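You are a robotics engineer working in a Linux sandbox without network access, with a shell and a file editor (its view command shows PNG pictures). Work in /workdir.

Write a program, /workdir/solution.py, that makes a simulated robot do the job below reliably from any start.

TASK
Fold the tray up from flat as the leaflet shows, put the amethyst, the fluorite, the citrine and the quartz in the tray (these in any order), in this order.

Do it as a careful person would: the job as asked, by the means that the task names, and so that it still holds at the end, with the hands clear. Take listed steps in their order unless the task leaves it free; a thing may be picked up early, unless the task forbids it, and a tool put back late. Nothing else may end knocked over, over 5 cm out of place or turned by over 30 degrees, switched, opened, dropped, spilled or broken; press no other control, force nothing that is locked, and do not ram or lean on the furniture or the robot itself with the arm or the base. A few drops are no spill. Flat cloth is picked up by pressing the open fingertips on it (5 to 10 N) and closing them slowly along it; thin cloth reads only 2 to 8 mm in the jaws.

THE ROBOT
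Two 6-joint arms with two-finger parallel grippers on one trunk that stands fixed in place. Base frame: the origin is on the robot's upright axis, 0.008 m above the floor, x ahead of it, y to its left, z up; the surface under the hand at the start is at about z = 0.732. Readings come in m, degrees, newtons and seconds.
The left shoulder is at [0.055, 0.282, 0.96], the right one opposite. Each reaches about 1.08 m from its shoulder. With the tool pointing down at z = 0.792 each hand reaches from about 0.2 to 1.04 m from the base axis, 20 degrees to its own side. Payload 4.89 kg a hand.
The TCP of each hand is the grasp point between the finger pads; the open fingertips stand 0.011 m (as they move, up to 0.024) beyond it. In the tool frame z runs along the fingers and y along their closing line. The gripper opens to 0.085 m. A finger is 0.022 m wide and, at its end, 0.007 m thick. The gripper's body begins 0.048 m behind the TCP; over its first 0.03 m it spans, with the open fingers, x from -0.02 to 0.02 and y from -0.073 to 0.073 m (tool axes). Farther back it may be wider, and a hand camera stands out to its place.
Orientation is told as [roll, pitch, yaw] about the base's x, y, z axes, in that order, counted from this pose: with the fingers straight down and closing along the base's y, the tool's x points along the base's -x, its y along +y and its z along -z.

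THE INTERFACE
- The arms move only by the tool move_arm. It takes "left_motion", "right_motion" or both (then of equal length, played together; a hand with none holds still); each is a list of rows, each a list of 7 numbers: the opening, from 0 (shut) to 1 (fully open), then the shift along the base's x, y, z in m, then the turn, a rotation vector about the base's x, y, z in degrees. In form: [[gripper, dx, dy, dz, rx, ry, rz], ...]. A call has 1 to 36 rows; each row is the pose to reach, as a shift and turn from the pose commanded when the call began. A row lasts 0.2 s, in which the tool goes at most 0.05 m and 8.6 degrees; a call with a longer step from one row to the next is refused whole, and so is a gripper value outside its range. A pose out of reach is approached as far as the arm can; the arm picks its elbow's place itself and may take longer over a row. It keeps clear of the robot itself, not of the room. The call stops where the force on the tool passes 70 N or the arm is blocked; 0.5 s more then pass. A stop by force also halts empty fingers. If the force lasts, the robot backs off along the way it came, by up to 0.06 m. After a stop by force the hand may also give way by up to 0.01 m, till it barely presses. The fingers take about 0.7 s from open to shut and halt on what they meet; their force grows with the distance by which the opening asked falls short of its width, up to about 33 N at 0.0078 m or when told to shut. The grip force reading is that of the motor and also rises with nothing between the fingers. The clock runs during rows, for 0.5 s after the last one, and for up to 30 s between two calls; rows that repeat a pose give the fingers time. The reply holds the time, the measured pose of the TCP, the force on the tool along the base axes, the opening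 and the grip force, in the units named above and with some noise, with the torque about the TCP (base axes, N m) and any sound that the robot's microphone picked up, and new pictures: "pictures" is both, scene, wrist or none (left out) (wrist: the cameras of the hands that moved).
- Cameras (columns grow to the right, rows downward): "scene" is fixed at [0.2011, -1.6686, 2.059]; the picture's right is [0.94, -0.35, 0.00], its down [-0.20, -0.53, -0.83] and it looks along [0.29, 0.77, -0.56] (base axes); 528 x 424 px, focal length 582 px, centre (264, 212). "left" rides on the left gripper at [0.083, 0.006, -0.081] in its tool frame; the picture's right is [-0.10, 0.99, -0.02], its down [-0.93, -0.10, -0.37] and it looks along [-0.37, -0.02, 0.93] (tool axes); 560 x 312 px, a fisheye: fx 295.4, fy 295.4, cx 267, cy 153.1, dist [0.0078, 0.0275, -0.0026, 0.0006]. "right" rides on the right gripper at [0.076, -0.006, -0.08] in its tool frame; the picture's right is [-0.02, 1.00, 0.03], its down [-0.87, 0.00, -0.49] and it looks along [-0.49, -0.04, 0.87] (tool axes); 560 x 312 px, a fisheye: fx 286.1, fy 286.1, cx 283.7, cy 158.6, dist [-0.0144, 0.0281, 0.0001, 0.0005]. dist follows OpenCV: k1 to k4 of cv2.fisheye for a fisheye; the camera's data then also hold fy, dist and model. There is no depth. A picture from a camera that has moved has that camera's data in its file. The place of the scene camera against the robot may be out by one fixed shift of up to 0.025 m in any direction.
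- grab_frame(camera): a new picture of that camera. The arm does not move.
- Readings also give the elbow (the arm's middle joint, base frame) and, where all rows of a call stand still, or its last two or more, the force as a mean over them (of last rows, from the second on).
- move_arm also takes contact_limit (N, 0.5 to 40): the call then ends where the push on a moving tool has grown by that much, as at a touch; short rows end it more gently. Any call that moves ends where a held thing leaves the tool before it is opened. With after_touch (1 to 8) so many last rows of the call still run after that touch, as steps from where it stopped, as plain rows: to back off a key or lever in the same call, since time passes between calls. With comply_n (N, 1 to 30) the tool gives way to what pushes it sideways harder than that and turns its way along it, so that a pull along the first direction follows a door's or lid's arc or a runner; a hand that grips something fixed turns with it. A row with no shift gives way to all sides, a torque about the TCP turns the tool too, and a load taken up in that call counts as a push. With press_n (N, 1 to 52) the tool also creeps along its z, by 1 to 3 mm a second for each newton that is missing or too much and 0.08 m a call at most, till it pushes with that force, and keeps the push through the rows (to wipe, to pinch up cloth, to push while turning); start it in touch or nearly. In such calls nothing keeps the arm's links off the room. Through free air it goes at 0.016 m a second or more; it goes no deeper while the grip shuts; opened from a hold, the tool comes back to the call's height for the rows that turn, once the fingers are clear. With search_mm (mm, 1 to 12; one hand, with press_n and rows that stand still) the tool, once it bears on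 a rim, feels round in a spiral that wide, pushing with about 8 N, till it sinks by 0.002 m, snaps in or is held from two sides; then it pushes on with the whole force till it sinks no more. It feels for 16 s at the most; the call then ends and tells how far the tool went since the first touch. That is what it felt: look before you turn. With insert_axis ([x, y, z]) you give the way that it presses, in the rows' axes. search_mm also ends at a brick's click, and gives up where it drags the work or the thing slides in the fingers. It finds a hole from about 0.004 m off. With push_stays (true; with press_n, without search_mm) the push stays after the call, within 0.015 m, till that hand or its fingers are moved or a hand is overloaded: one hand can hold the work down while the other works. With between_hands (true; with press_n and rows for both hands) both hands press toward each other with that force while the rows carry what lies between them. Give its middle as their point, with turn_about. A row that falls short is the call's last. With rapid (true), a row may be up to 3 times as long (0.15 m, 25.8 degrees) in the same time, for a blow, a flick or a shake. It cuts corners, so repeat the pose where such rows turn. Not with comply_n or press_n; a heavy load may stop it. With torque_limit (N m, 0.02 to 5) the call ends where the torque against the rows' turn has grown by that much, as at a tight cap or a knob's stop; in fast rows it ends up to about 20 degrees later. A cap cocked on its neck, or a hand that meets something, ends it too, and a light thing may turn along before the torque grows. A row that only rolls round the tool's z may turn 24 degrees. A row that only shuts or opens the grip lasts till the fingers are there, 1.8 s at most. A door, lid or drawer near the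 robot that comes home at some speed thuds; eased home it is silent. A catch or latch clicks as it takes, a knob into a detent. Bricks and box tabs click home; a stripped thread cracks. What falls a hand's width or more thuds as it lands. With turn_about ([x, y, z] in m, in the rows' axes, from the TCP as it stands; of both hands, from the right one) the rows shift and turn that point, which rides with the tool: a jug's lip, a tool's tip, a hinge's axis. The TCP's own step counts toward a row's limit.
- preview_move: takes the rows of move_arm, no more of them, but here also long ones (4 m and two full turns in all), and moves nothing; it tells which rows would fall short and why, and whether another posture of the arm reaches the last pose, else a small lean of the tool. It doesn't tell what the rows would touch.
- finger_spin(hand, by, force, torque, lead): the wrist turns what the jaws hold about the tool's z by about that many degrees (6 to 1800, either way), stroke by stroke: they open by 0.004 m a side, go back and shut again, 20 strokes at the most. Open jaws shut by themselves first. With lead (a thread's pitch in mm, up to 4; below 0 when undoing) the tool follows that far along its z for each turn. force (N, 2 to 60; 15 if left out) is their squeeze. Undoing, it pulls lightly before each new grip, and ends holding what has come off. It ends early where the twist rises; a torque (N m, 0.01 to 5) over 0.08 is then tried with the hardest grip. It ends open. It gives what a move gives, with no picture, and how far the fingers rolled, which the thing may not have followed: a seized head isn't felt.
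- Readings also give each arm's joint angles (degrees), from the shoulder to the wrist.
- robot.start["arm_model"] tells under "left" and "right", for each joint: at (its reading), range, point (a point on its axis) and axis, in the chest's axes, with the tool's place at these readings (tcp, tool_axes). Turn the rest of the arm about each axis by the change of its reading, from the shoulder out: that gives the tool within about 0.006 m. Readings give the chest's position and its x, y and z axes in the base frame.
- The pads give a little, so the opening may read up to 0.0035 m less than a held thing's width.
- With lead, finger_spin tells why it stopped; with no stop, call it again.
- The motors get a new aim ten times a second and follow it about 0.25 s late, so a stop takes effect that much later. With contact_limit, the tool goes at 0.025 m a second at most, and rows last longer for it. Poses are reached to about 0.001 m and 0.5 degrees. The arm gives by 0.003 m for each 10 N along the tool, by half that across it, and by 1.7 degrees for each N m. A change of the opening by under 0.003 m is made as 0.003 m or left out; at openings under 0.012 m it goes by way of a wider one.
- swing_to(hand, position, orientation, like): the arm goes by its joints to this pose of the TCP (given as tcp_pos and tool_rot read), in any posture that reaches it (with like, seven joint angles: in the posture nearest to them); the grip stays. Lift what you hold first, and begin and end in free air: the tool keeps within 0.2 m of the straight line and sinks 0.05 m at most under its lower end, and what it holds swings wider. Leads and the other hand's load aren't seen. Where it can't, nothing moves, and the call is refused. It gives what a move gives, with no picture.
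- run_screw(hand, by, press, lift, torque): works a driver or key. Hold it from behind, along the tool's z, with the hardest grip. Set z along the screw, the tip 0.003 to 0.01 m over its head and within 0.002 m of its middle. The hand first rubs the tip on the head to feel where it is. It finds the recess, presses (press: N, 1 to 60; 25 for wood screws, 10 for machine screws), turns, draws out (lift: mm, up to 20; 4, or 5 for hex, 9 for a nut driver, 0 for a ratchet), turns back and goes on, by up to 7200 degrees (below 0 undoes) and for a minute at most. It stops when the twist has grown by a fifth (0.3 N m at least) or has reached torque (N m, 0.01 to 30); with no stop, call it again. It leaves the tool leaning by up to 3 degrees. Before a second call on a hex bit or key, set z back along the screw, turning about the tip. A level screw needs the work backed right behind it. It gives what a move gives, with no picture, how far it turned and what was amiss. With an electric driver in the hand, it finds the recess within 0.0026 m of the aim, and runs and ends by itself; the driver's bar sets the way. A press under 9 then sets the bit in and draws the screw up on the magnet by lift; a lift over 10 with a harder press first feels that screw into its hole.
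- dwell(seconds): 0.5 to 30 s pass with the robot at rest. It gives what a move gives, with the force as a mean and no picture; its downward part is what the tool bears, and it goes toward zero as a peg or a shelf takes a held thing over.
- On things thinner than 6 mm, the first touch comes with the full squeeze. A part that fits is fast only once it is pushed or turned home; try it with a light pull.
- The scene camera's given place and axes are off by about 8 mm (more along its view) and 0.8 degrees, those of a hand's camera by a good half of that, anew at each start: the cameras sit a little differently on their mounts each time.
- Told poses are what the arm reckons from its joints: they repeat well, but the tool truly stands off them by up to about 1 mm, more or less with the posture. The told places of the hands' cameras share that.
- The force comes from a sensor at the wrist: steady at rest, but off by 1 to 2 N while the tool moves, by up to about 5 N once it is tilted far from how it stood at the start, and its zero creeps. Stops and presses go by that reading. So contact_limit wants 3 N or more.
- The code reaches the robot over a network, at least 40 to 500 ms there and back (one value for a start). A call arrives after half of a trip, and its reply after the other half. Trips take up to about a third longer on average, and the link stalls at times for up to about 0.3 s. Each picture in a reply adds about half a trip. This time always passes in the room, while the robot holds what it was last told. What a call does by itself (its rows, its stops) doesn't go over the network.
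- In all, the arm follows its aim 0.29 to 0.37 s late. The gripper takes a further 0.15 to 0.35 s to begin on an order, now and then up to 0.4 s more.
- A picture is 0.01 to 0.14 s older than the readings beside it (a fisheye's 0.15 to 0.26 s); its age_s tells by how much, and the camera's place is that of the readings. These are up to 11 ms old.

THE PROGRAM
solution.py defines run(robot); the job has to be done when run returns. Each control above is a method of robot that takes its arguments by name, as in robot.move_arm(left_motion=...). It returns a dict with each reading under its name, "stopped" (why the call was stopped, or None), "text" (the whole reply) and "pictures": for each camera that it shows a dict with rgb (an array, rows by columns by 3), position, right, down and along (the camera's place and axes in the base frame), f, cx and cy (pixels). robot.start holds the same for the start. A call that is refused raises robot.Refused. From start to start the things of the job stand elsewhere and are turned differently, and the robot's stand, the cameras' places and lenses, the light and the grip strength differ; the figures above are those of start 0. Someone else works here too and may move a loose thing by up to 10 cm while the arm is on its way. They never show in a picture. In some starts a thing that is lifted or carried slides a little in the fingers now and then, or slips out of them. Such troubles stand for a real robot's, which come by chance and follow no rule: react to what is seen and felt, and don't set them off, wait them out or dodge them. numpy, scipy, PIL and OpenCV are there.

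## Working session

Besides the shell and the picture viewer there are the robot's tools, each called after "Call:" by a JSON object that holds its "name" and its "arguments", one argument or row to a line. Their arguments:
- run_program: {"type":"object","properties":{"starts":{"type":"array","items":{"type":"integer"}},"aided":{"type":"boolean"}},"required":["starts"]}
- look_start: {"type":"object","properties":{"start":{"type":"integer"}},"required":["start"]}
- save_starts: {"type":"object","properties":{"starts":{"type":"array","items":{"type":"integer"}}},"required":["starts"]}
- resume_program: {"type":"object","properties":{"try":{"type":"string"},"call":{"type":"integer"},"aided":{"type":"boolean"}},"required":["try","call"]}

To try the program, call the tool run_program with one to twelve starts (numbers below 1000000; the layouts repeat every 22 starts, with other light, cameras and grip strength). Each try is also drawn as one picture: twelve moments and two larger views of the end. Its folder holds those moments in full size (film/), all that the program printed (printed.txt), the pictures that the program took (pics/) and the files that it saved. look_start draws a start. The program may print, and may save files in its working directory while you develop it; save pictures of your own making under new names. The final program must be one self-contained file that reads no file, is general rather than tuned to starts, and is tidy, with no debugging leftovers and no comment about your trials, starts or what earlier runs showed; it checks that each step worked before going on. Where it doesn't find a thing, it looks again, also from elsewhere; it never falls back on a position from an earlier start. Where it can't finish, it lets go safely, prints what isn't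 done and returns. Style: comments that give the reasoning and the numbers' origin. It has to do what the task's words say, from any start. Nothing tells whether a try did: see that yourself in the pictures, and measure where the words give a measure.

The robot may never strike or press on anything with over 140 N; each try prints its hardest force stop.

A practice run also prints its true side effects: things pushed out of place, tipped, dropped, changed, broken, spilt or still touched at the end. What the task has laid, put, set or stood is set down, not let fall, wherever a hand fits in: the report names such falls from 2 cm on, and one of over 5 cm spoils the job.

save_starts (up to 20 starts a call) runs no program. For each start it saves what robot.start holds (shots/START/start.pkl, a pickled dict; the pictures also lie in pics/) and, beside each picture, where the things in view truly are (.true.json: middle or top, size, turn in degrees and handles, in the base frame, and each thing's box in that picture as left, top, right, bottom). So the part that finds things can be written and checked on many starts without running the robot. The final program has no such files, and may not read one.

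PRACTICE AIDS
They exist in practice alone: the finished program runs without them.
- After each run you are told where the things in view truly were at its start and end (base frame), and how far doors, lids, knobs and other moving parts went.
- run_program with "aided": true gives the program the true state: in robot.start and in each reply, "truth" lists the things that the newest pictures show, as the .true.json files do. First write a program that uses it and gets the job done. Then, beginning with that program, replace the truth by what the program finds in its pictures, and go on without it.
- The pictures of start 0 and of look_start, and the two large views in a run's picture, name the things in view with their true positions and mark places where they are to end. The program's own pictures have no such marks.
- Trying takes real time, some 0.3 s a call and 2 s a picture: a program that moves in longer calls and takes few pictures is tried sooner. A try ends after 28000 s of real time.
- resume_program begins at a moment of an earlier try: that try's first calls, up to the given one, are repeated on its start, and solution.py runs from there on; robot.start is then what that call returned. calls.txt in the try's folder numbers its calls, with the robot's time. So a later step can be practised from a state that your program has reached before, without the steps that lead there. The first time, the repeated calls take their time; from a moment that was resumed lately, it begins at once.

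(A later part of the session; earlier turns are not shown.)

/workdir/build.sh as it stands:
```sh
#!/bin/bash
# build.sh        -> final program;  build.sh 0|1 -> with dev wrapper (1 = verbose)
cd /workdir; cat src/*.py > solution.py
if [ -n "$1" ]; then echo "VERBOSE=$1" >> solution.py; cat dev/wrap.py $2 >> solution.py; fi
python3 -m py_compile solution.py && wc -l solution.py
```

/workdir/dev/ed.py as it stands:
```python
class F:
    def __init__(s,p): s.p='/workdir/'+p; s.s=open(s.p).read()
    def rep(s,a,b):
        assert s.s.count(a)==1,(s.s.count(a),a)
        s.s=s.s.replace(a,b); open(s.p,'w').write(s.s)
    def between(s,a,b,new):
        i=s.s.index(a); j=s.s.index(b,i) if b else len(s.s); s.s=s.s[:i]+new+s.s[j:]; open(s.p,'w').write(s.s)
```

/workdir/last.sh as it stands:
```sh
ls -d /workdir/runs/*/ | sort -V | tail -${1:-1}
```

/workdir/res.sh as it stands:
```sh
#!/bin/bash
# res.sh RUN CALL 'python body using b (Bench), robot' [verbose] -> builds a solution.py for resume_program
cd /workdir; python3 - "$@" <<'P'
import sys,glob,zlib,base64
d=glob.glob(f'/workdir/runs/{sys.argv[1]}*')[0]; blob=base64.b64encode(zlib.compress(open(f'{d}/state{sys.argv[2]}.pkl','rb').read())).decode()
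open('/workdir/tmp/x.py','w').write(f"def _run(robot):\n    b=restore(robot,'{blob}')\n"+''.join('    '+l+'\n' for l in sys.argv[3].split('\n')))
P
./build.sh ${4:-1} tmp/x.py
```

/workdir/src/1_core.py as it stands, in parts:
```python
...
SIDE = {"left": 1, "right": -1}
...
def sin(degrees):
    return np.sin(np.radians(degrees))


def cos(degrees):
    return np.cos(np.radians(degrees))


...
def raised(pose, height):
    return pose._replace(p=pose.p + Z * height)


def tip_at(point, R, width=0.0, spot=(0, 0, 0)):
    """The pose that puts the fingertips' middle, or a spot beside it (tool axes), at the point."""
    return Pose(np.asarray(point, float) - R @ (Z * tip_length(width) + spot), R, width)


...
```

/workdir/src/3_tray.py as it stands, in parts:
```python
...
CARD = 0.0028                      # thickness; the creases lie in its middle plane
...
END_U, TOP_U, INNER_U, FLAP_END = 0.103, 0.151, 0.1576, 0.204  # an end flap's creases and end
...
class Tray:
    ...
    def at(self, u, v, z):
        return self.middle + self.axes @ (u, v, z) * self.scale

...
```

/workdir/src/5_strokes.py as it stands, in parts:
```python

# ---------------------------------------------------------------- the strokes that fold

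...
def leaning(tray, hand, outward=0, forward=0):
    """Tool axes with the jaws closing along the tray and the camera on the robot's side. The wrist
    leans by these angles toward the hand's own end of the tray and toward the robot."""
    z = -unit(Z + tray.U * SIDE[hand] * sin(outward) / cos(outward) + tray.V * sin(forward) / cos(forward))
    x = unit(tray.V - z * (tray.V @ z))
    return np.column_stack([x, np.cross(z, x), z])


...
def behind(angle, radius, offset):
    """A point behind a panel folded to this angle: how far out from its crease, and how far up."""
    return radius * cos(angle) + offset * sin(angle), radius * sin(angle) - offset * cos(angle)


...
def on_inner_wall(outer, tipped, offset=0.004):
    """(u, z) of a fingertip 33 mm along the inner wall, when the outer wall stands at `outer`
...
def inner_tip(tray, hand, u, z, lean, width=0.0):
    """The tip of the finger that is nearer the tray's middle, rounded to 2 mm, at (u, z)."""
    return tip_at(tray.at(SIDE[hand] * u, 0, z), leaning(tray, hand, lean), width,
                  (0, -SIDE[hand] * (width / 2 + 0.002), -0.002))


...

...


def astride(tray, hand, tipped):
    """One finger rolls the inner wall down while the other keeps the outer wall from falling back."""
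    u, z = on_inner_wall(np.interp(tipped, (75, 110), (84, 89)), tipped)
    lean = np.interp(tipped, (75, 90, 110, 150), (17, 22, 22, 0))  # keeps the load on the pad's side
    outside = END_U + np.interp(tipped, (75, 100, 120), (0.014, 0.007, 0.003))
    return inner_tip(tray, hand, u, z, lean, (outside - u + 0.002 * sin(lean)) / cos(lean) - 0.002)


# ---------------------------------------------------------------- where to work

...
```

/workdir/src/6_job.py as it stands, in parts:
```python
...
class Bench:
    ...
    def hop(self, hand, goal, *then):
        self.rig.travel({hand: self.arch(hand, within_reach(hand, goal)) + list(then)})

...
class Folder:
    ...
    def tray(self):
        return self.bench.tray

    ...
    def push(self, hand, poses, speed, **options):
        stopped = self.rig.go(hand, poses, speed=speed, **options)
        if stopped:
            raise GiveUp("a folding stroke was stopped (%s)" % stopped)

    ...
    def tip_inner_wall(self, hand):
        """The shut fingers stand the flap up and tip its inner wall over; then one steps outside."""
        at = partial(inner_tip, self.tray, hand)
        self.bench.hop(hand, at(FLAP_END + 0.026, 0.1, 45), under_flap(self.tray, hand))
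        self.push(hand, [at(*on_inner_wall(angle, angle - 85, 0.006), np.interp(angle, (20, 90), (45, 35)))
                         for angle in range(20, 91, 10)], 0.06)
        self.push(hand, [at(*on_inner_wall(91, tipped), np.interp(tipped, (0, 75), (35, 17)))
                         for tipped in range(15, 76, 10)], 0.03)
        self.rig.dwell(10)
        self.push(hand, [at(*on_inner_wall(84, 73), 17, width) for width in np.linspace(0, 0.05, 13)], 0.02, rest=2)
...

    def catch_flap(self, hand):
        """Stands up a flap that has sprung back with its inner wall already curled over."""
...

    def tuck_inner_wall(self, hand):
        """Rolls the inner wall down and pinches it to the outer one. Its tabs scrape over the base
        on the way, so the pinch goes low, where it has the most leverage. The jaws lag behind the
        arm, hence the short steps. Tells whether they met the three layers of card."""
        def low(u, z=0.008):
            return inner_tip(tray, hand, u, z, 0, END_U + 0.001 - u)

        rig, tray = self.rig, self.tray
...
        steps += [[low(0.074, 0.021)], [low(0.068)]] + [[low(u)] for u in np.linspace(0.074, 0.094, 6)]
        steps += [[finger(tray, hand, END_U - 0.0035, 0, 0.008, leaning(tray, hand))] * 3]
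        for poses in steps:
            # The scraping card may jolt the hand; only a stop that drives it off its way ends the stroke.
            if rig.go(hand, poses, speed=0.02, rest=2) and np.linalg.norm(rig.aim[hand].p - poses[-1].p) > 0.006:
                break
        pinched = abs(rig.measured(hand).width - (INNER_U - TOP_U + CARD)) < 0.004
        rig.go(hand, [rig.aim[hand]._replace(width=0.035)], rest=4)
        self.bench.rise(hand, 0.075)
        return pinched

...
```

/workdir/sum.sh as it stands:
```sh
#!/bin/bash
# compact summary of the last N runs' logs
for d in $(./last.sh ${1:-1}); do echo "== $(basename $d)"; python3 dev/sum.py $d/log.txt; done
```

```bash
cd /workdir && cat $(./last.sh)/log.txt | cut -c1-130 | grep -v 'held thing' | grep -v '| $'
```

```text
#2 t529 fit_tray [0.91] err 0.4,0.3,0.5;-0.1 lbe~87 low~51 lwt~62 liw~35 lfe~88 L-1,-0,0/0/17 R-1,-0,-0/0/17 | bw=88 fw=90 lbe=87 
#8 t546 shift_by_wall  L-1,-1,-0/0/17 R-1,-1,0/30/0 | tray=(637,-20,746,-89,0)
#8 SNAP
#19 t573 push (97,-1,61) L-1,-1,0/43/0 R-3,-3,24/0/17 | low=54 lwt=59
#36 t608 tuck_inner_wall False L-0,-1,-0/36/0 R-3,2,26/0/17 | liw=50 low=52 lwt=57 tray=(637,-18,746,-89,0)
#57 t652 tuck_inner_wall False L-1,-1,-0/36/0 R-2,1,26/0/17 | bw=92
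#78 t696 tuck_inner_wall False L-1,-0,-0/35/0 R-1,1,25/0/17 | liw=56
#99 t739 tuck_inner_wall False L-1,-1,0/35/0 R-1,1,25/0/17 | lwt=53
#102 Traceback (most recent call last):
  File "solution.py", line 1538, in run
    try: _run(Spy(robot))
         ~~~~^^^^^^^^^^^^
  File "solution.py", line 1550, in _run
    f.lock_end("left")
    ~~~~~~~~~~^^^^^^^^
  File "solution.py", line 1215, in lock_end
    raise GiveUp("the tabs of an end wall don't go into their slots")
<run_path>.GiveUp: the tabs of an end wall don't go into their slots
```

```bash
cd /workdir/dev && python3 - <<'E'
from ed import F
f=F('src/5_strokes.py')
f.between('def astride','# ------------------------------','''def round_flap(tray, hand, angle):
    """The open jaws round a curled flap, with the lower fingertip behind its outer wall."""
    out, up = behind(angle, 0.038, CARD / 2)
    R = leaning(tray, hand, np.interp(angle, (40, 86), (45, 30)))
    return tip_at(tray.at(SIDE[hand] * (END_U + out), 0, up), R, 0.075, (0, SIDE[hand] * 0.075 / 2, 0))


def astride(tray, hand, tipped):
    """One finger rolls the inner wall down while the other keeps the outer wall from falling back."""
    u, z = on_inner_wall(np.interp(tipped, (75, 110), (84, 89)), tipped)
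    lean = np.interp(tipped, (75, 90, 110, 150), (17, 22, 22, 0))  # keeps the load on the pad's side
    outside = END_U + np.interp(tipped, (75, 100, 120), (0.014, 0.007, 0.003))
    return inner_tip(tray, hand, u, z, lean, (outside - u + 0.002 * sin(lean)) / cos(lean) - 0.002)


''')
f=F('src/6_job.py')
f.between('        pose_at = partial(astride','    def tuck_inner_wall','''        pose_at = partial(round_flap, self.tray, hand)
        outside = pose_at(40)._replace(p=pose_at(40).p - 0.03 * pose_at(40).R[:, 2])
        self.bench.hop(hand, raised(outside, 0.08), outside)
        self.push(hand, [pose_at(angle) for angle in range(40, 86, 9)], 0.04, rest=1)

''')
f.rep('''for width in np.linspace(0, 0.05, 13)], 0.02, rest=2)
''','''for width in np.linspace(0, 0.05, 13)], 0.02, rest=2)
        self.push(hand, [astride(self.tray, hand, 81)], 0.02)
''')
f.rep('''        steps = [[astride(tray, hand, tipped - 9), astride(tray, hand, tipped)] for tipped in range(90, 151, 20)]
''','''        steps = [[astride(tray, hand, max(90, tipped - 9)), astride(tray, hand, tipped)] for tipped in range(90, 151, 20)]
''')
E
cd ..; ./res.sh 036_start114 208 'b.tray.fold.update({("outer",1):52,("top",1):57,("inner",1):31})
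f=Folder(b,b.tray.moved(b.table.place(FOLD_INSIDE,-0.02),90+b.table.angle))
b.settle_tray(f.site)
f.tip_inner_wall=f.catch_flap
ph=f.press_home
def skip(h): f.press_home=ph
f.press_home=skip
with suppress(GiveUp): f.lock_end("left")
f.release()'
```

```text
1556 solution.py
```

Call:
{"name": "resume_program", "arguments": {
  "try": "036_start114",
  "call": 208,
  "aided": true
}}

```text
start 114: the program ran to its end; ended at 669 s after 70 calls; force stops 0; side effects: mn tray hangs over the edge; picture: runs/041_start114/film.png
truly, at the start (base frame, m): tray middle [0.788, -0.093, 0.746], turned 81.0 degrees; amethyst middle [1.011, 0.222, 0.768], turned 131.0 degrees; tray inside top [0.784, -0.093, 0.748], turned 81.0 degrees; fluorite middle [0.834, 0.25, 0.769], turned -133.0 degrees; citrine middle [0.706, -0.409, 0.768], turned 65.0 degrees; quartz middle [0.984, -0.117, 0.765], turned -99.0 degrees; tray left inner wall middle [0.759, -0.273, 0.746], turned to 0.0 degrees (shut 90.0, open 0.0); tray left wall top middle [0.764, -0.246, 0.746], turned to 0.0 degrees (shut 90.0, open 0.0); tray left back ear middle [0.677, -0.207, 0.746], turned to 0.0 degrees (shut 90.0, open 0.0); tray left outer wall middle [0.768, -0.219, 0.746], turned to 0.0 degrees (shut 90.0, open 0.0); tray left front ear middle [0.858, -0.237, 0.746], turned to 0.0 degrees (shut 90.0, open 0.0); tray right back ear middle [0.719, 0.05, 0.746], turned to 0.0 degrees (shut 90.0, open 0.0); tray back wall middle [0.696, -0.078, 0.746], turned to 0.0 degrees (shut 90.0, open 0.0); tray right inner wall middle [0.817, 0.086, 0.746], turned to 0.0 degrees (shut 90.0, open 0.0); tray right wall top middle [0.813, 0.06, 0.746], turned to 0.0 degrees (shut 90.0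, open 0.0); tray right outer wall middle [0.809, 0.033, 0.746], turned to 0.0 degrees (shut 90.0, open 0.0)
truly, at the end (base frame, m): tray middle [0.638, -0.019, 0.746], turned -89.0 degrees; amethyst middle [1.011, 0.222, 0.768], turned 131.0 degrees; tray inside top [0.642, -0.019, 0.748], turned -89.0 degrees; fluorite middle [0.834, 0.25, 0.769], turned -133.0 degrees; citrine middle [0.706, -0.409, 0.768], turned 65.0 degrees; quartz middle [0.984, -0.117, 0.765], turned -99.0 degrees; tray left wall top middle [0.636, 0.081, 0.795], turned to 87.6 degrees (shut 90.0, open 0.0); tray left inner wall middle [0.636, 0.077, 0.771], turned to 91.6 degrees (shut 90.0, open 0.0); tray left outer wall middle [0.636, 0.084, 0.771], turned to 89.4 degrees (shut 90.0, open 0.0); tray left front ear middle [0.597, 0.08, 0.769], turned to 89.6 degrees (shut 90.0, open 0.0); tray right wall top middle [0.64, -0.12, 0.794], turned to 89.0 degrees (shut 90.0, open 0.0); tray front wall middle [0.569, -0.021, 0.771], turned to 90.2 degrees (shut 90.0, open 0.0); tray back wall middle [0.707, -0.018, 0.771], turned to 89.4 degrees (shut 90.0, open 0.0); tray right inner wall middle [0.64, -0.116, 0.771], turned to 90.2 degrees (shut 90.0, open 0.0); tray right outer wall middle [0.64, -0.123, 0.771], turned to 89.4 degrees (shut 90.0, open 0.0); tray right front ear middle [0.602, -0.12, 0.769], turned to 89.6 degrees (shut 90.0, open 0.0)
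truly, parts that move: tray left inner wall turns from 90 (shut) to 0 (open) degrees: 0 at the start, 0 to 108.8 on the way, 91.6 at the end; tray left wall top turns from 90 (shut) to 0 (open) degrees: 0 at the start, 0 to 96.7 on the way, 87.6 at the end; tray left back ear turns from 90 (shut) to 0 (open) degrees: 0 at the start, 0 to 89.7 on the way, 89.6 at the end; tray left outer wall turns from 90 (shut) to 0 (open) degrees: 0 at the start, 0 to 90.1 on the way, 89.4 at the end; tray left front ear turns from 90 (shut) to 0 (open) degrees: 0 at the start, 0 to 89.7 on the way, 89.6 at the end; tray right back ear turns from 90 (shut) to 0 (open) degrees: 0 at the start, 0 to 0 on the way, 0 at the end; tray back wall turns from 90 (shut) to 0 (open) degrees: 0 at the start, 0 to 89.4 on the way, 89.4 at the end; tray right inner wall turns from 90 (shut) to 0 (open) degrees: 0 at the start, 0 to 90.2 on the way, 90.2 at the end
```

```bash
cd /workdir && cat $(./last.sh)/log.txt | cut -c1-130 | grep -v 'held thing' | grep -v '| $' | tail -n +4
```

```text
#19 t572 push (76,-1,57) L-1,0,0/76/1 R-6,-3,24/0/17 | lbe=89 low=81
#34 t599 tuck_inner_wall True L-1,-0,0/36/0 R-3,-1,26/0/17 | lfe=90 liw=101 low=90 lwt=78
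#38 SNAP
#62    >> heard: click, click
#65 t659 tuck_inner_wall True L-0,-0,0/36/0 R-4,-2,24/0/17 | liw=98 lwt=81
#68 t666 press_home  L-7,-1,18/0/12 R-3,-1,24/0/17 | liw=92 lwt=88
#70 SNAP
```

```bash
cd /workdir; ./build.sh 1
```

```text
1545 solution.py
```

Call:
{"name": "run_program", "arguments": {
  "starts": [117],
  "aided": true
}}

```text
start 117: the program ran to its end; ended at 867 s after 344 calls; force stops 0; side effects: none; picture: runs/042_start117/film.png
truly, at the start (base frame, m): tray middle [0.751, 0.037, 0.747], turned -129.0 degrees; amethyst middle [0.908, 0.243, 0.767], turned 69.0 degrees; tray inside top [0.754, 0.034, 0.748], turned -129.0 degrees; fluorite middle [0.905, 0.332, 0.768], turned 129.0 degrees; citrine middle [0.816, -0.336, 0.766], turned -18.0 degrees; quartz middle [0.685, -0.204, 0.767], turned 43.0 degrees; tray right inner wall middle [0.637, -0.105, 0.747], turned to 0.0 degrees (shut 90.0, open 0.0); tray right wall top middle [0.654, -0.084, 0.747], turned to 0.0 degrees (shut 90.0, open 0.0); tray right front ear middle [0.598, -0.007, 0.747], turned to 0.0 degrees (shut 90.0, open 0.0); tray right outer wall middle [0.671, -0.062, 0.747], turned to 0.0 degrees (shut 90.0, open 0.0); tray right back ear middle [0.74, -0.122, 0.747], turned to 0.0 degrees (shut 90.0, open 0.0); tray front wall middle [0.679, 0.095, 0.747], turned to 0.0 degrees (shut 90.0, open 0.0); tray left front ear middle [0.762, 0.196, 0.747], turned to 0.0 degrees (shut 90.0, open 0.0); tray back wall middle [0.824, -0.022, 0.747], turned to 0.0 degrees (shut 90.0, open 0.0)
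truly, at the end (base frame, m): tray middle [0.672, 0.132, 0.747], turned 97.0 degrees; amethyst middle [0.701, 0.172, 0.77], turned 7.0 degrees; tray inside top [0.668, 0.131, 0.748], turned 97.0 degrees; fluorite middle [0.637, 0.165, 0.771], turned -174.0 degrees; citrine middle [0.646, 0.091, 0.769], turned 7.0 degrees; quartz middle [0.708, 0.098, 0.77], turned 7.0 degrees; mounted finch middle [0.756, -0.479, 0.822], turned -95.0 degrees; tray right wall top middle [0.661, 0.231, 0.795], turned to 89.4 degrees (shut 90.0, open 0.0); tray right outer wall middle [0.661, 0.235, 0.771], turned to 89.4 degrees (shut 90.0, open 0.0); tray right inner wall middle [0.661, 0.228, 0.771], turned to 89.7 degrees (shut 90.0, open 0.0)
truly, parts that move: tray right inner wall turns from 90 (shut) to 0 (open) degrees: 0 at the start, 0 to 100.7 on the way, 89.7 at the end; tray right wall top turns from 90 (shut) to 0 (open) degrees: 0 at the start, 0 to 98.7 on the way, 89.4 at the end; tray right front ear turns from 90 (shut) to 0 (open) degrees: 0 at the start, -26.4 to 166.8 on the way, 89.6 at the end; tray right outer wall turns from 90 (shut) to 0 (open) degrees: 0 at the start, 0 to 90.6 on the way, 89.4 at the end; tray right back ear turns from 90 (shut) to 0 (open) degrees: 0 at the start, -25.3 to 165.5 on the way, 89.6 at the end; tray front wall turns from 90 (shut) to 0 (open) degrees: 0 at the start, 0 to 145.5 on the way, 89.4 at the end; tray left front ear turns from 90 (shut) to 0 (open) degrees: 0 at the start, -26.4 to 167.2 on the way, 89.6 at the end; tray back wall turns from 90 (shut) to 0 (open) degrees: 0 at the start, 0 to 145.1 on the way, 89.9 at the end
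```

```bash
cd /workdir && ./sum.sh; grep -B2 -e bend_wall -e lift_flap $(./last.sh)/log.txt | grep push | cut -c1-150
```

```text
== 042_start117
S map4 to map4 site(0.59,0.12) quar t c amet t c map4 site(0.59,0.12) sl sl LOST#81(0.13) S sl sl W sh W E E E E Q F F T#205 ** P T#239 ** P sh in0 amet t c in1 fluo t c in2 quar t c in3 citr t c in4 | err 1.4 share 0.84
#110 t249 push (9,50,19) L-12,0,12/0/26 R-4,-1,39/0/25 | fw=142 lfe=-14 rfe=-14
#112 t267 push (9,99,24) L-1,-1,-0/0/29 R-3,-1,38/0/25 | fw=87 lfe=-12 rfe=-12 tray=(596,111,747,-86,0)
#136 t337 push (9,51,19) L-13,-0,10/0/26 R-4,-2,38/0/26 | bw=142 lbe=-14 rbe=-14
#138 t355 push (9,100,24) L-1,-2,-1/0/29 R-3,-2,38/0/26 | bw=86 lbe=-11 rbe=-11 tray=(593,122,747,97,0)
#181 t464 push (-121,67,74) L-3,1,25/0/29 R1,-1,-1/0/26 | liw=5 low=76 lwt=6
#182 t467 push (-209,67,53) L-3,1,25/0/29 R3,1,-1/0/26 | liw=1 lwt=1
#195 t496 push (122,67,74) L-3,-0,0/0/29 R-2,-3,24/0/26 | riw=5 row=75 rwt=6 tray=(595,122,747,97,0)
#196 t499 push (210,67,52) L-2,-2,0/0/29 R-1,-2,25/0/26 | riw=1 rwt=1
```

```bash
cd /workdir && cat build.sh && wc -l src/*.py && cat src/1_core.py src/2_view.py
```

```text
#!/bin/bash
# build.sh        -> final program;  build.sh 0|1 -> with dev wrapper (1 = verbose)
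cd /workdir; cat src/*.py > solution.py
if [ -n "$1" ]; then echo "VERBOSE=$1" >> solution.py; cat dev/wrap.py $2 >> solution.py; fi
python3 -m py_compile solution.py && wc -l solution.py
  185 src/1_core.py
  122 src/2_view.py
  271 src/3_tray.py
  153 src/4_table.py
  148 src/5_strokes.py
  578 src/6_job.py
 1457 total
import copy
import re
from collections import namedtuple
from contextlib import suppress
from functools import partial

import cv2
import numpy as np
from scipy import ndimage, optimize
from scipy.spatial.transform import Rotation

HANDS = ("left", "right")
SIDE = {"left": 1, "right": -1}
OTHER = {"left": "right", "right": "left"}
X, Y, Z = np.eye(3)
TOOL_DOWN = np.diag([-1.0, 1.0, -1.0])  # tool axes at roll = pitch = yaw = 0
JAW = 0.085                             # full opening
FINGER = 0.0113                         # half a finger's width, along the tool's x
WORKSPACE = (0.85, 0.0), (0.45, 0.9)    # middle and half size of all that the arms can reach

Pose = namedtuple("Pose", "p R width")  # TCP, tool axes as columns, opening in m


class GiveUp(Exception):
    """The job can't go on; the message says why."""


def sin(degrees):
    return np.sin(np.radians(degrees))


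def cos(degrees):
    return np.cos(np.radians(degrees))


def unit(v):
    v = np.asarray(v, float)
    return v / np.maximum(np.linalg.norm(v, axis=-1, keepdims=True), 1e-12)


def turn(axis, degrees):
    return Rotation.from_rotvec(unit(axis) * degrees, degrees=True).as_matrix()


def wrap(degrees, period):
    """The equivalent angle nearest to zero, for a shape that repeats with this period."""
    return (degrees + period / 2) % period - period / 2


def tip_length(width):
    """How far the fingertips stand beyond the TCP: 11 mm open and 24 mm shut, on 57.5 mm links."""
    return np.sqrt(0.0575 ** 2 - (width / 2 - 0.0055) ** 2) - 0.033


def fingertips(pose):
    return pose.p + pose.R[:, 2] * tip_length(pose.width)


def raised(pose, height):
    return pose._replace(p=pose.p + Z * height)


def tip_at(point, R, width=0.0, spot=(0, 0, 0)):
    """The pose that puts the fingertips' middle, or a spot beside it (tool axes), at the point."""
    return Pose(np.asarray(point, float) - R @ (Z * tip_length(width) + spot), R, width)


def shoulder(hand):
    """Where the arm's first two axes meet (from the robot's arm model)."""
    return np.array([0.06, 0.42 * SIDE[hand], 0.96])


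def wrist_joints(hand, pose):
    """The wrist's three joints, from the hand to the forearm. The arm model has the first
    0.242 m behind the TCP, and 0.1 and 0.127 m between them."""
    last = pose.p - 0.242 * pose.R[:, 2]
    ahead = (last - shoulder(hand)) * (1, 1, 0)
    swing = np.degrees(np.arcsin(0.127 / np.linalg.norm(ahead)))
    across = turn(Z, 90 + SIDE[hand] * swing) @ unit(ahead)
    middle = last - 0.1 * unit(np.cross(pose.R[:, 2], across))
    return np.array([last, middle, middle + 0.127 * SIDE[hand] * across])


def spare_reach(hand, pose):
    """How far the upper arm and forearm, 0.817 m together, are from fully stretched."""
    return 0.817 - np.linalg.norm(wrist_joints(hand, pose)[-1] - shoulder(hand))


def within_reach(hand, pose, spare=0.02):
    """The pose, drawn back toward the shoulder as far as needed."""
    while spare_reach(hand, pose) < spare:
        pose = pose._replace(p=pose.p + 0.003 * unit((shoulder(hand) - pose.p) * (1, 1, 0)))
    return pose


class Rig:
    """Moves the hands through absolute poses and keeps the newest readings."""

    def __init__(self, robot):
        self.robot = robot
        self.last = robot.start
        self.aim = {hand: self.measured(hand) for hand in HANDS}
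        self.mount = {hand: np.zeros(6) for hand in HANDS}
        self.clicks = 0

    def measured(self, hand):
        R = Rotation.from_euler("xyz", self.last[hand + "_tool_rot"], degrees=True).as_matrix()
        return Pose(np.array(self.last[hand + "_tcp_pos"]), R @ TOOL_DOWN,
                    float(np.clip(self.last[hand + "_grip_width"], 0, JAW)))

    def tip(self, hand):
        return fingertips(self.measured(hand))

    def force(self, hand):
        return np.array(self.last.get(hand + "_mean force", self.last[hand + "_contact_force"]))

    def sync(self, hand):
        """Rows count from the commanded pose, which stops and presses change untold."""
        self.aim[hand] = self.measured(hand)._replace(width=self.aim[hand].width)

    def note(self, reply):
        self.last = reply
        for line in reply["text"].splitlines():
            if line.startswith("heard"):
                self.clicks += line.count("click")

    def rows(self, hand, poses, speed, spin=40):
        """Poses 0.2 s apart along straight lines, at so many m and degrees a second at most."""
        rows, a = [], self.aim[hand]
        for b in poses:
            turned = Rotation.from_matrix(b.R @ a.R.T).as_rotvec(degrees=True)
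            count = max(np.linalg.norm(b.p - a.p) / speed, np.linalg.norm(turned) / spin) / 0.2
            count = max(1, int(np.ceil(count - 1e-6)))
            for t in np.arange(1, count + 1) / count:
                R = Rotation.from_rotvec(turned * t, degrees=True).as_matrix() @ a.R
                rows.append(Pose(a.p + (b.p - a.p) * t, R, a.width + (b.width - a.width) * t))
            a = b
        return rows

    def move(self, paths, speed=0.2, spin=40, rest=0, laden=False, **options):
        """Plays {hand: poses}, then `rest` rows standing still. Returns why it stopped, or None."""
        rows = {hand: self.rows(hand, poses, speed, spin) for hand, poses in paths.items()}
        count = max(map(len, rows.values())) + rest
        for path in rows.values():
            path += path[-1:] * (count - len(path))
        for first in range(0, count, 36):
            motions = {}
            for hand, path in rows.items():
                a = self.aim[hand]
                motions[hand + "_motion"] = [
                    np.r_[np.clip(b.width / JAW, 0, 1), b.p - a.p,
                          Rotation.from_matrix(b.R @ a.R.T).as_rotvec(degrees=True)].tolist()
                    for b in path[first:first + 36]]
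            self.note(self.robot.move_arm(**motions, **options))
            for hand, path in rows.items():
                self.aim[hand] = path[first:first + 36][-1]
                if self.last["stopped"] or "press_n" in options:
                    self.sync(hand)
            stopped = self.last["stopped"]
            # Card that parts from both fingers is told as a lost grip; unless laden, that is no trouble.
            parted = stopped and not laden and re.search(r"row (\d+).*held thing left", stopped)
            if parted:
                done = first + int(parted[1]) - 1
                return self.move({hand: path[done:] for hand, path in rows.items()}, speed, spin, **options)
            if stopped:
                return stopped
        return None

    def go(self, hand, poses, **options):
        return self.move({hand: poses}, **options)

    def travel(self, paths, speed=0.22):
        """A move through free air, where the measured pose at rest is the commanded one."""
        stopped = self.move(paths, speed, rest=2)
        if stopped:
            raise GiveUp("an arm was stopped on its way (%s)" % stopped)
        for hand in paths:
            self.sync(hand)

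    def dwell(self, seconds):
        self.note(self.robot.dwell(seconds=seconds))

    def look(self, hand):
        picture = self.robot.grab_frame(camera=hand)["pictures"][hand]
        return View(picture, hand, self.mount[hand], {h: self.measured(h) for h in HANDS})


# ---------------------------------------------------------------- pictures

class Grid:
    """Square cells on a level plane: rows run along x and columns along y."""

    def __init__(self, middle, half, step):
        self.step = step
        counts = np.round(np.broadcast_to(half, 2) / step).astype(int)
        axes = [m + step * np.arange(-n, n + 1) for m, n in zip(middle, counts)]
        self.xy = np.stack(np.meshgrid(*axes, indexing="ij"), -1)
        self.shape = self.xy.shape[:2]

    def at(self, z):
        return np.dstack([self.xy, np.full(self.shape, z)])

    def read(self, layer, points):
        """The layer's values at these points; zero outside the grid."""
        cells = (np.asarray(points)[..., :2] - self.xy[0, 0]) / self.step
        values = ndimage.map_coordinates(np.asarray(layer, float), cells.reshape(-1, 2).T, order=1)
        return values.reshape(cells.shape[:-1])


def hand_hulls(pose):
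    """Corner points of convex pieces that enclose a hand."""
    half, tip = pose.width / 2, tip_length(pose.width)
    # Cross-sections as (z, half extent in x, least y, greatest y) in tool axes, from the tip back.
    sections = [(tip + 0.002, 0.013, half - 0.002, half + 0.010),
                (tip - 0.036, 0.016, half - 0.002, half + 0.017),
                (tip - 0.044, 0.022, half - 0.004, half + 0.034),
                (-0.046, 0.022, 0.0, 0.070),
                (-0.080, 0.040, 0.0, 0.070),
                (-0.130, 0.046, 0.0, 0.046),
                (-0.190, 0.050, 0.0, 0.050),
                (-0.300, 0.070, 0.0, 0.070)]
    pieces = [[(sx * x, sy * y, z) for z, x, *ys in pair for sx in (-1, 1) for y in ys]
              for pair in zip(sections, sections[1:]) for sy in (-1, 1)]
    camera = [(x, y, z) for x in (0.03, 0.11) for y in (-0.03, 0.03) for z in (-0.135, -0.065)]
    return [pose.p + np.array(piece) @ pose.R.T for piece in pieces + [camera]]


class View:
    """A picture from a hand's fisheye camera."""

    def __init__(self, picture, hand, mount, poses):
        self.hand = hand
        self.mount = mount  # shift and turn against the told place; shared, so calibration applies
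        self.picture = picture
        self.axes = Rotation.from_matrix(
            np.column_stack([picture[k] for k in ("right", "down", "along")])).as_matrix()
        self.rgb = cv2.GaussianBlur(np.asarray(picture["rgb"], np.float32), (0, 0), 0.7)
        # Without red, pale card stands out best from wood, the table's top and its own brown cuts.
        self.light = self.rgb[..., 1:].mean(2)
        hidden = np.zeros(self.light.shape, np.uint8)
        for owner, pose in poses.items():
            for piece in hand_hulls(pose)[:6 if owner == hand else None]:  # its own fingers only
                if np.all(unit(piece - self.eye) @ self.axes[:, 2] > -0.3):
                    cv2.fillConvexPoly(hidden, cv2.convexHull(self.project(piece).astype(np.int32)), 1)
        rows, columns = np.indices(hidden.shape)
        # The lens goes dark about 1.1 focal lengths from the picture's centre.
        in_lens = np.hypot(columns - picture["cx"], rows - picture["cy"]) < 1.08 * picture["f"]
        self.clear = ndimage.binary_erosion(in_lens & (hidden == 0), iterations=3).astype(np.float32)

    @property
    def eye(self):
        return self.picture["position"] + self.axes @ self.mount[:3]

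    def project(self, points):
        picture = self.picture
        ray = (points - self.eye) @ (self.axes @ Rotation.from_rotvec(self.mount[3:]).as_matrix())
        off_axis = np.hypot(ray[..., 0], ray[..., 1]) + 1e-12
        angle = np.arctan2(off_axis, ray[..., 2])
        stretch = np.polyval(np.r_[picture["dist"][::-1], 1], angle ** 2) * angle / off_axis
        return (ray[..., :2] * stretch[..., None] * (picture["f"], picture["fy"])
                + (picture["cx"], picture["cy"]))

    @staticmethod
    def read(image, pixels):
        return ndimage.map_coordinates(image, [pixels[..., 1], pixels[..., 0]], order=1, mode="nearest")

    def plan(self, image, points):
        """The image laid onto a grid of points, and where these are in sight."""
        pixels = self.project(points).astype(np.float32)
        return (cv2.remap(image, pixels, None, cv2.INTER_LINEAR, borderMode=cv2.BORDER_REPLICATE),
                cv2.remap(self.clear, pixels, None, cv2.INTER_NEAREST) > 0)

    def across(self, points, along, outward):
        """The pixels of points on an edge, and the picture's direction outward across it."""
        pixels = self.project(points)
        tangent = unit(self.project(points + 1e-4 * along) - pixels)
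        out = self.project(points + 1e-4 * outward) - pixels
        return pixels, unit(out - tangent * np.sum(out * tangent, -1, keepdims=True))

    def drop(self, pixels, normals):
        """By what share the light falls across these pixels; shares don't change with exposure."""
        inner, outer = (self.read(self.light, pixels + s * normals) for s in (-1.2, 1.2))
        return (inner - outer) / (np.maximum(inner, outer) + 10)


def light_slopes(views, grid, z):
    """Which way the light grows on a level plane, as a mean over the views."""
    slope, count = np.zeros((2, *grid.shape), np.float32), np.zeros(grid.shape, np.float32)
    for view in views:
        light, clear = view.plan(view.light, grid.at(z))
        rise = np.array(np.gradient(cv2.GaussianBlur(np.log(light + 10), (0, 0), 1.2)))
        clear = ndimage.binary_erosion(clear, iterations=2)
        slope += clear * rise / (np.hypot(*rise) + 0.04)  # all clear edges count alike
        count += clear
    return slope / np.maximum(count, 1)


def outline_scores(slope, grid, points, outward, yaw):
    """For an outline turned by `yaw` and laid at each cell, how much light falls off across it."""
    R = turn(Z, yaw)
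    cells = np.round((points @ R.T)[:, :2].T / grid.step).astype(int)
    reach, scores = np.abs(cells).max(), 0
    for axis in (0, 1):
        kernel = np.zeros((2 * reach + 1,) * 2, np.float32)
        np.add.at(kernel, tuple(cells + reach), -(outward @ R.T)[:, axis])
        scores = scores + cv2.filter2D(slope[axis], -1, kernel, borderType=cv2.BORDER_CONSTANT)
    return scores
```

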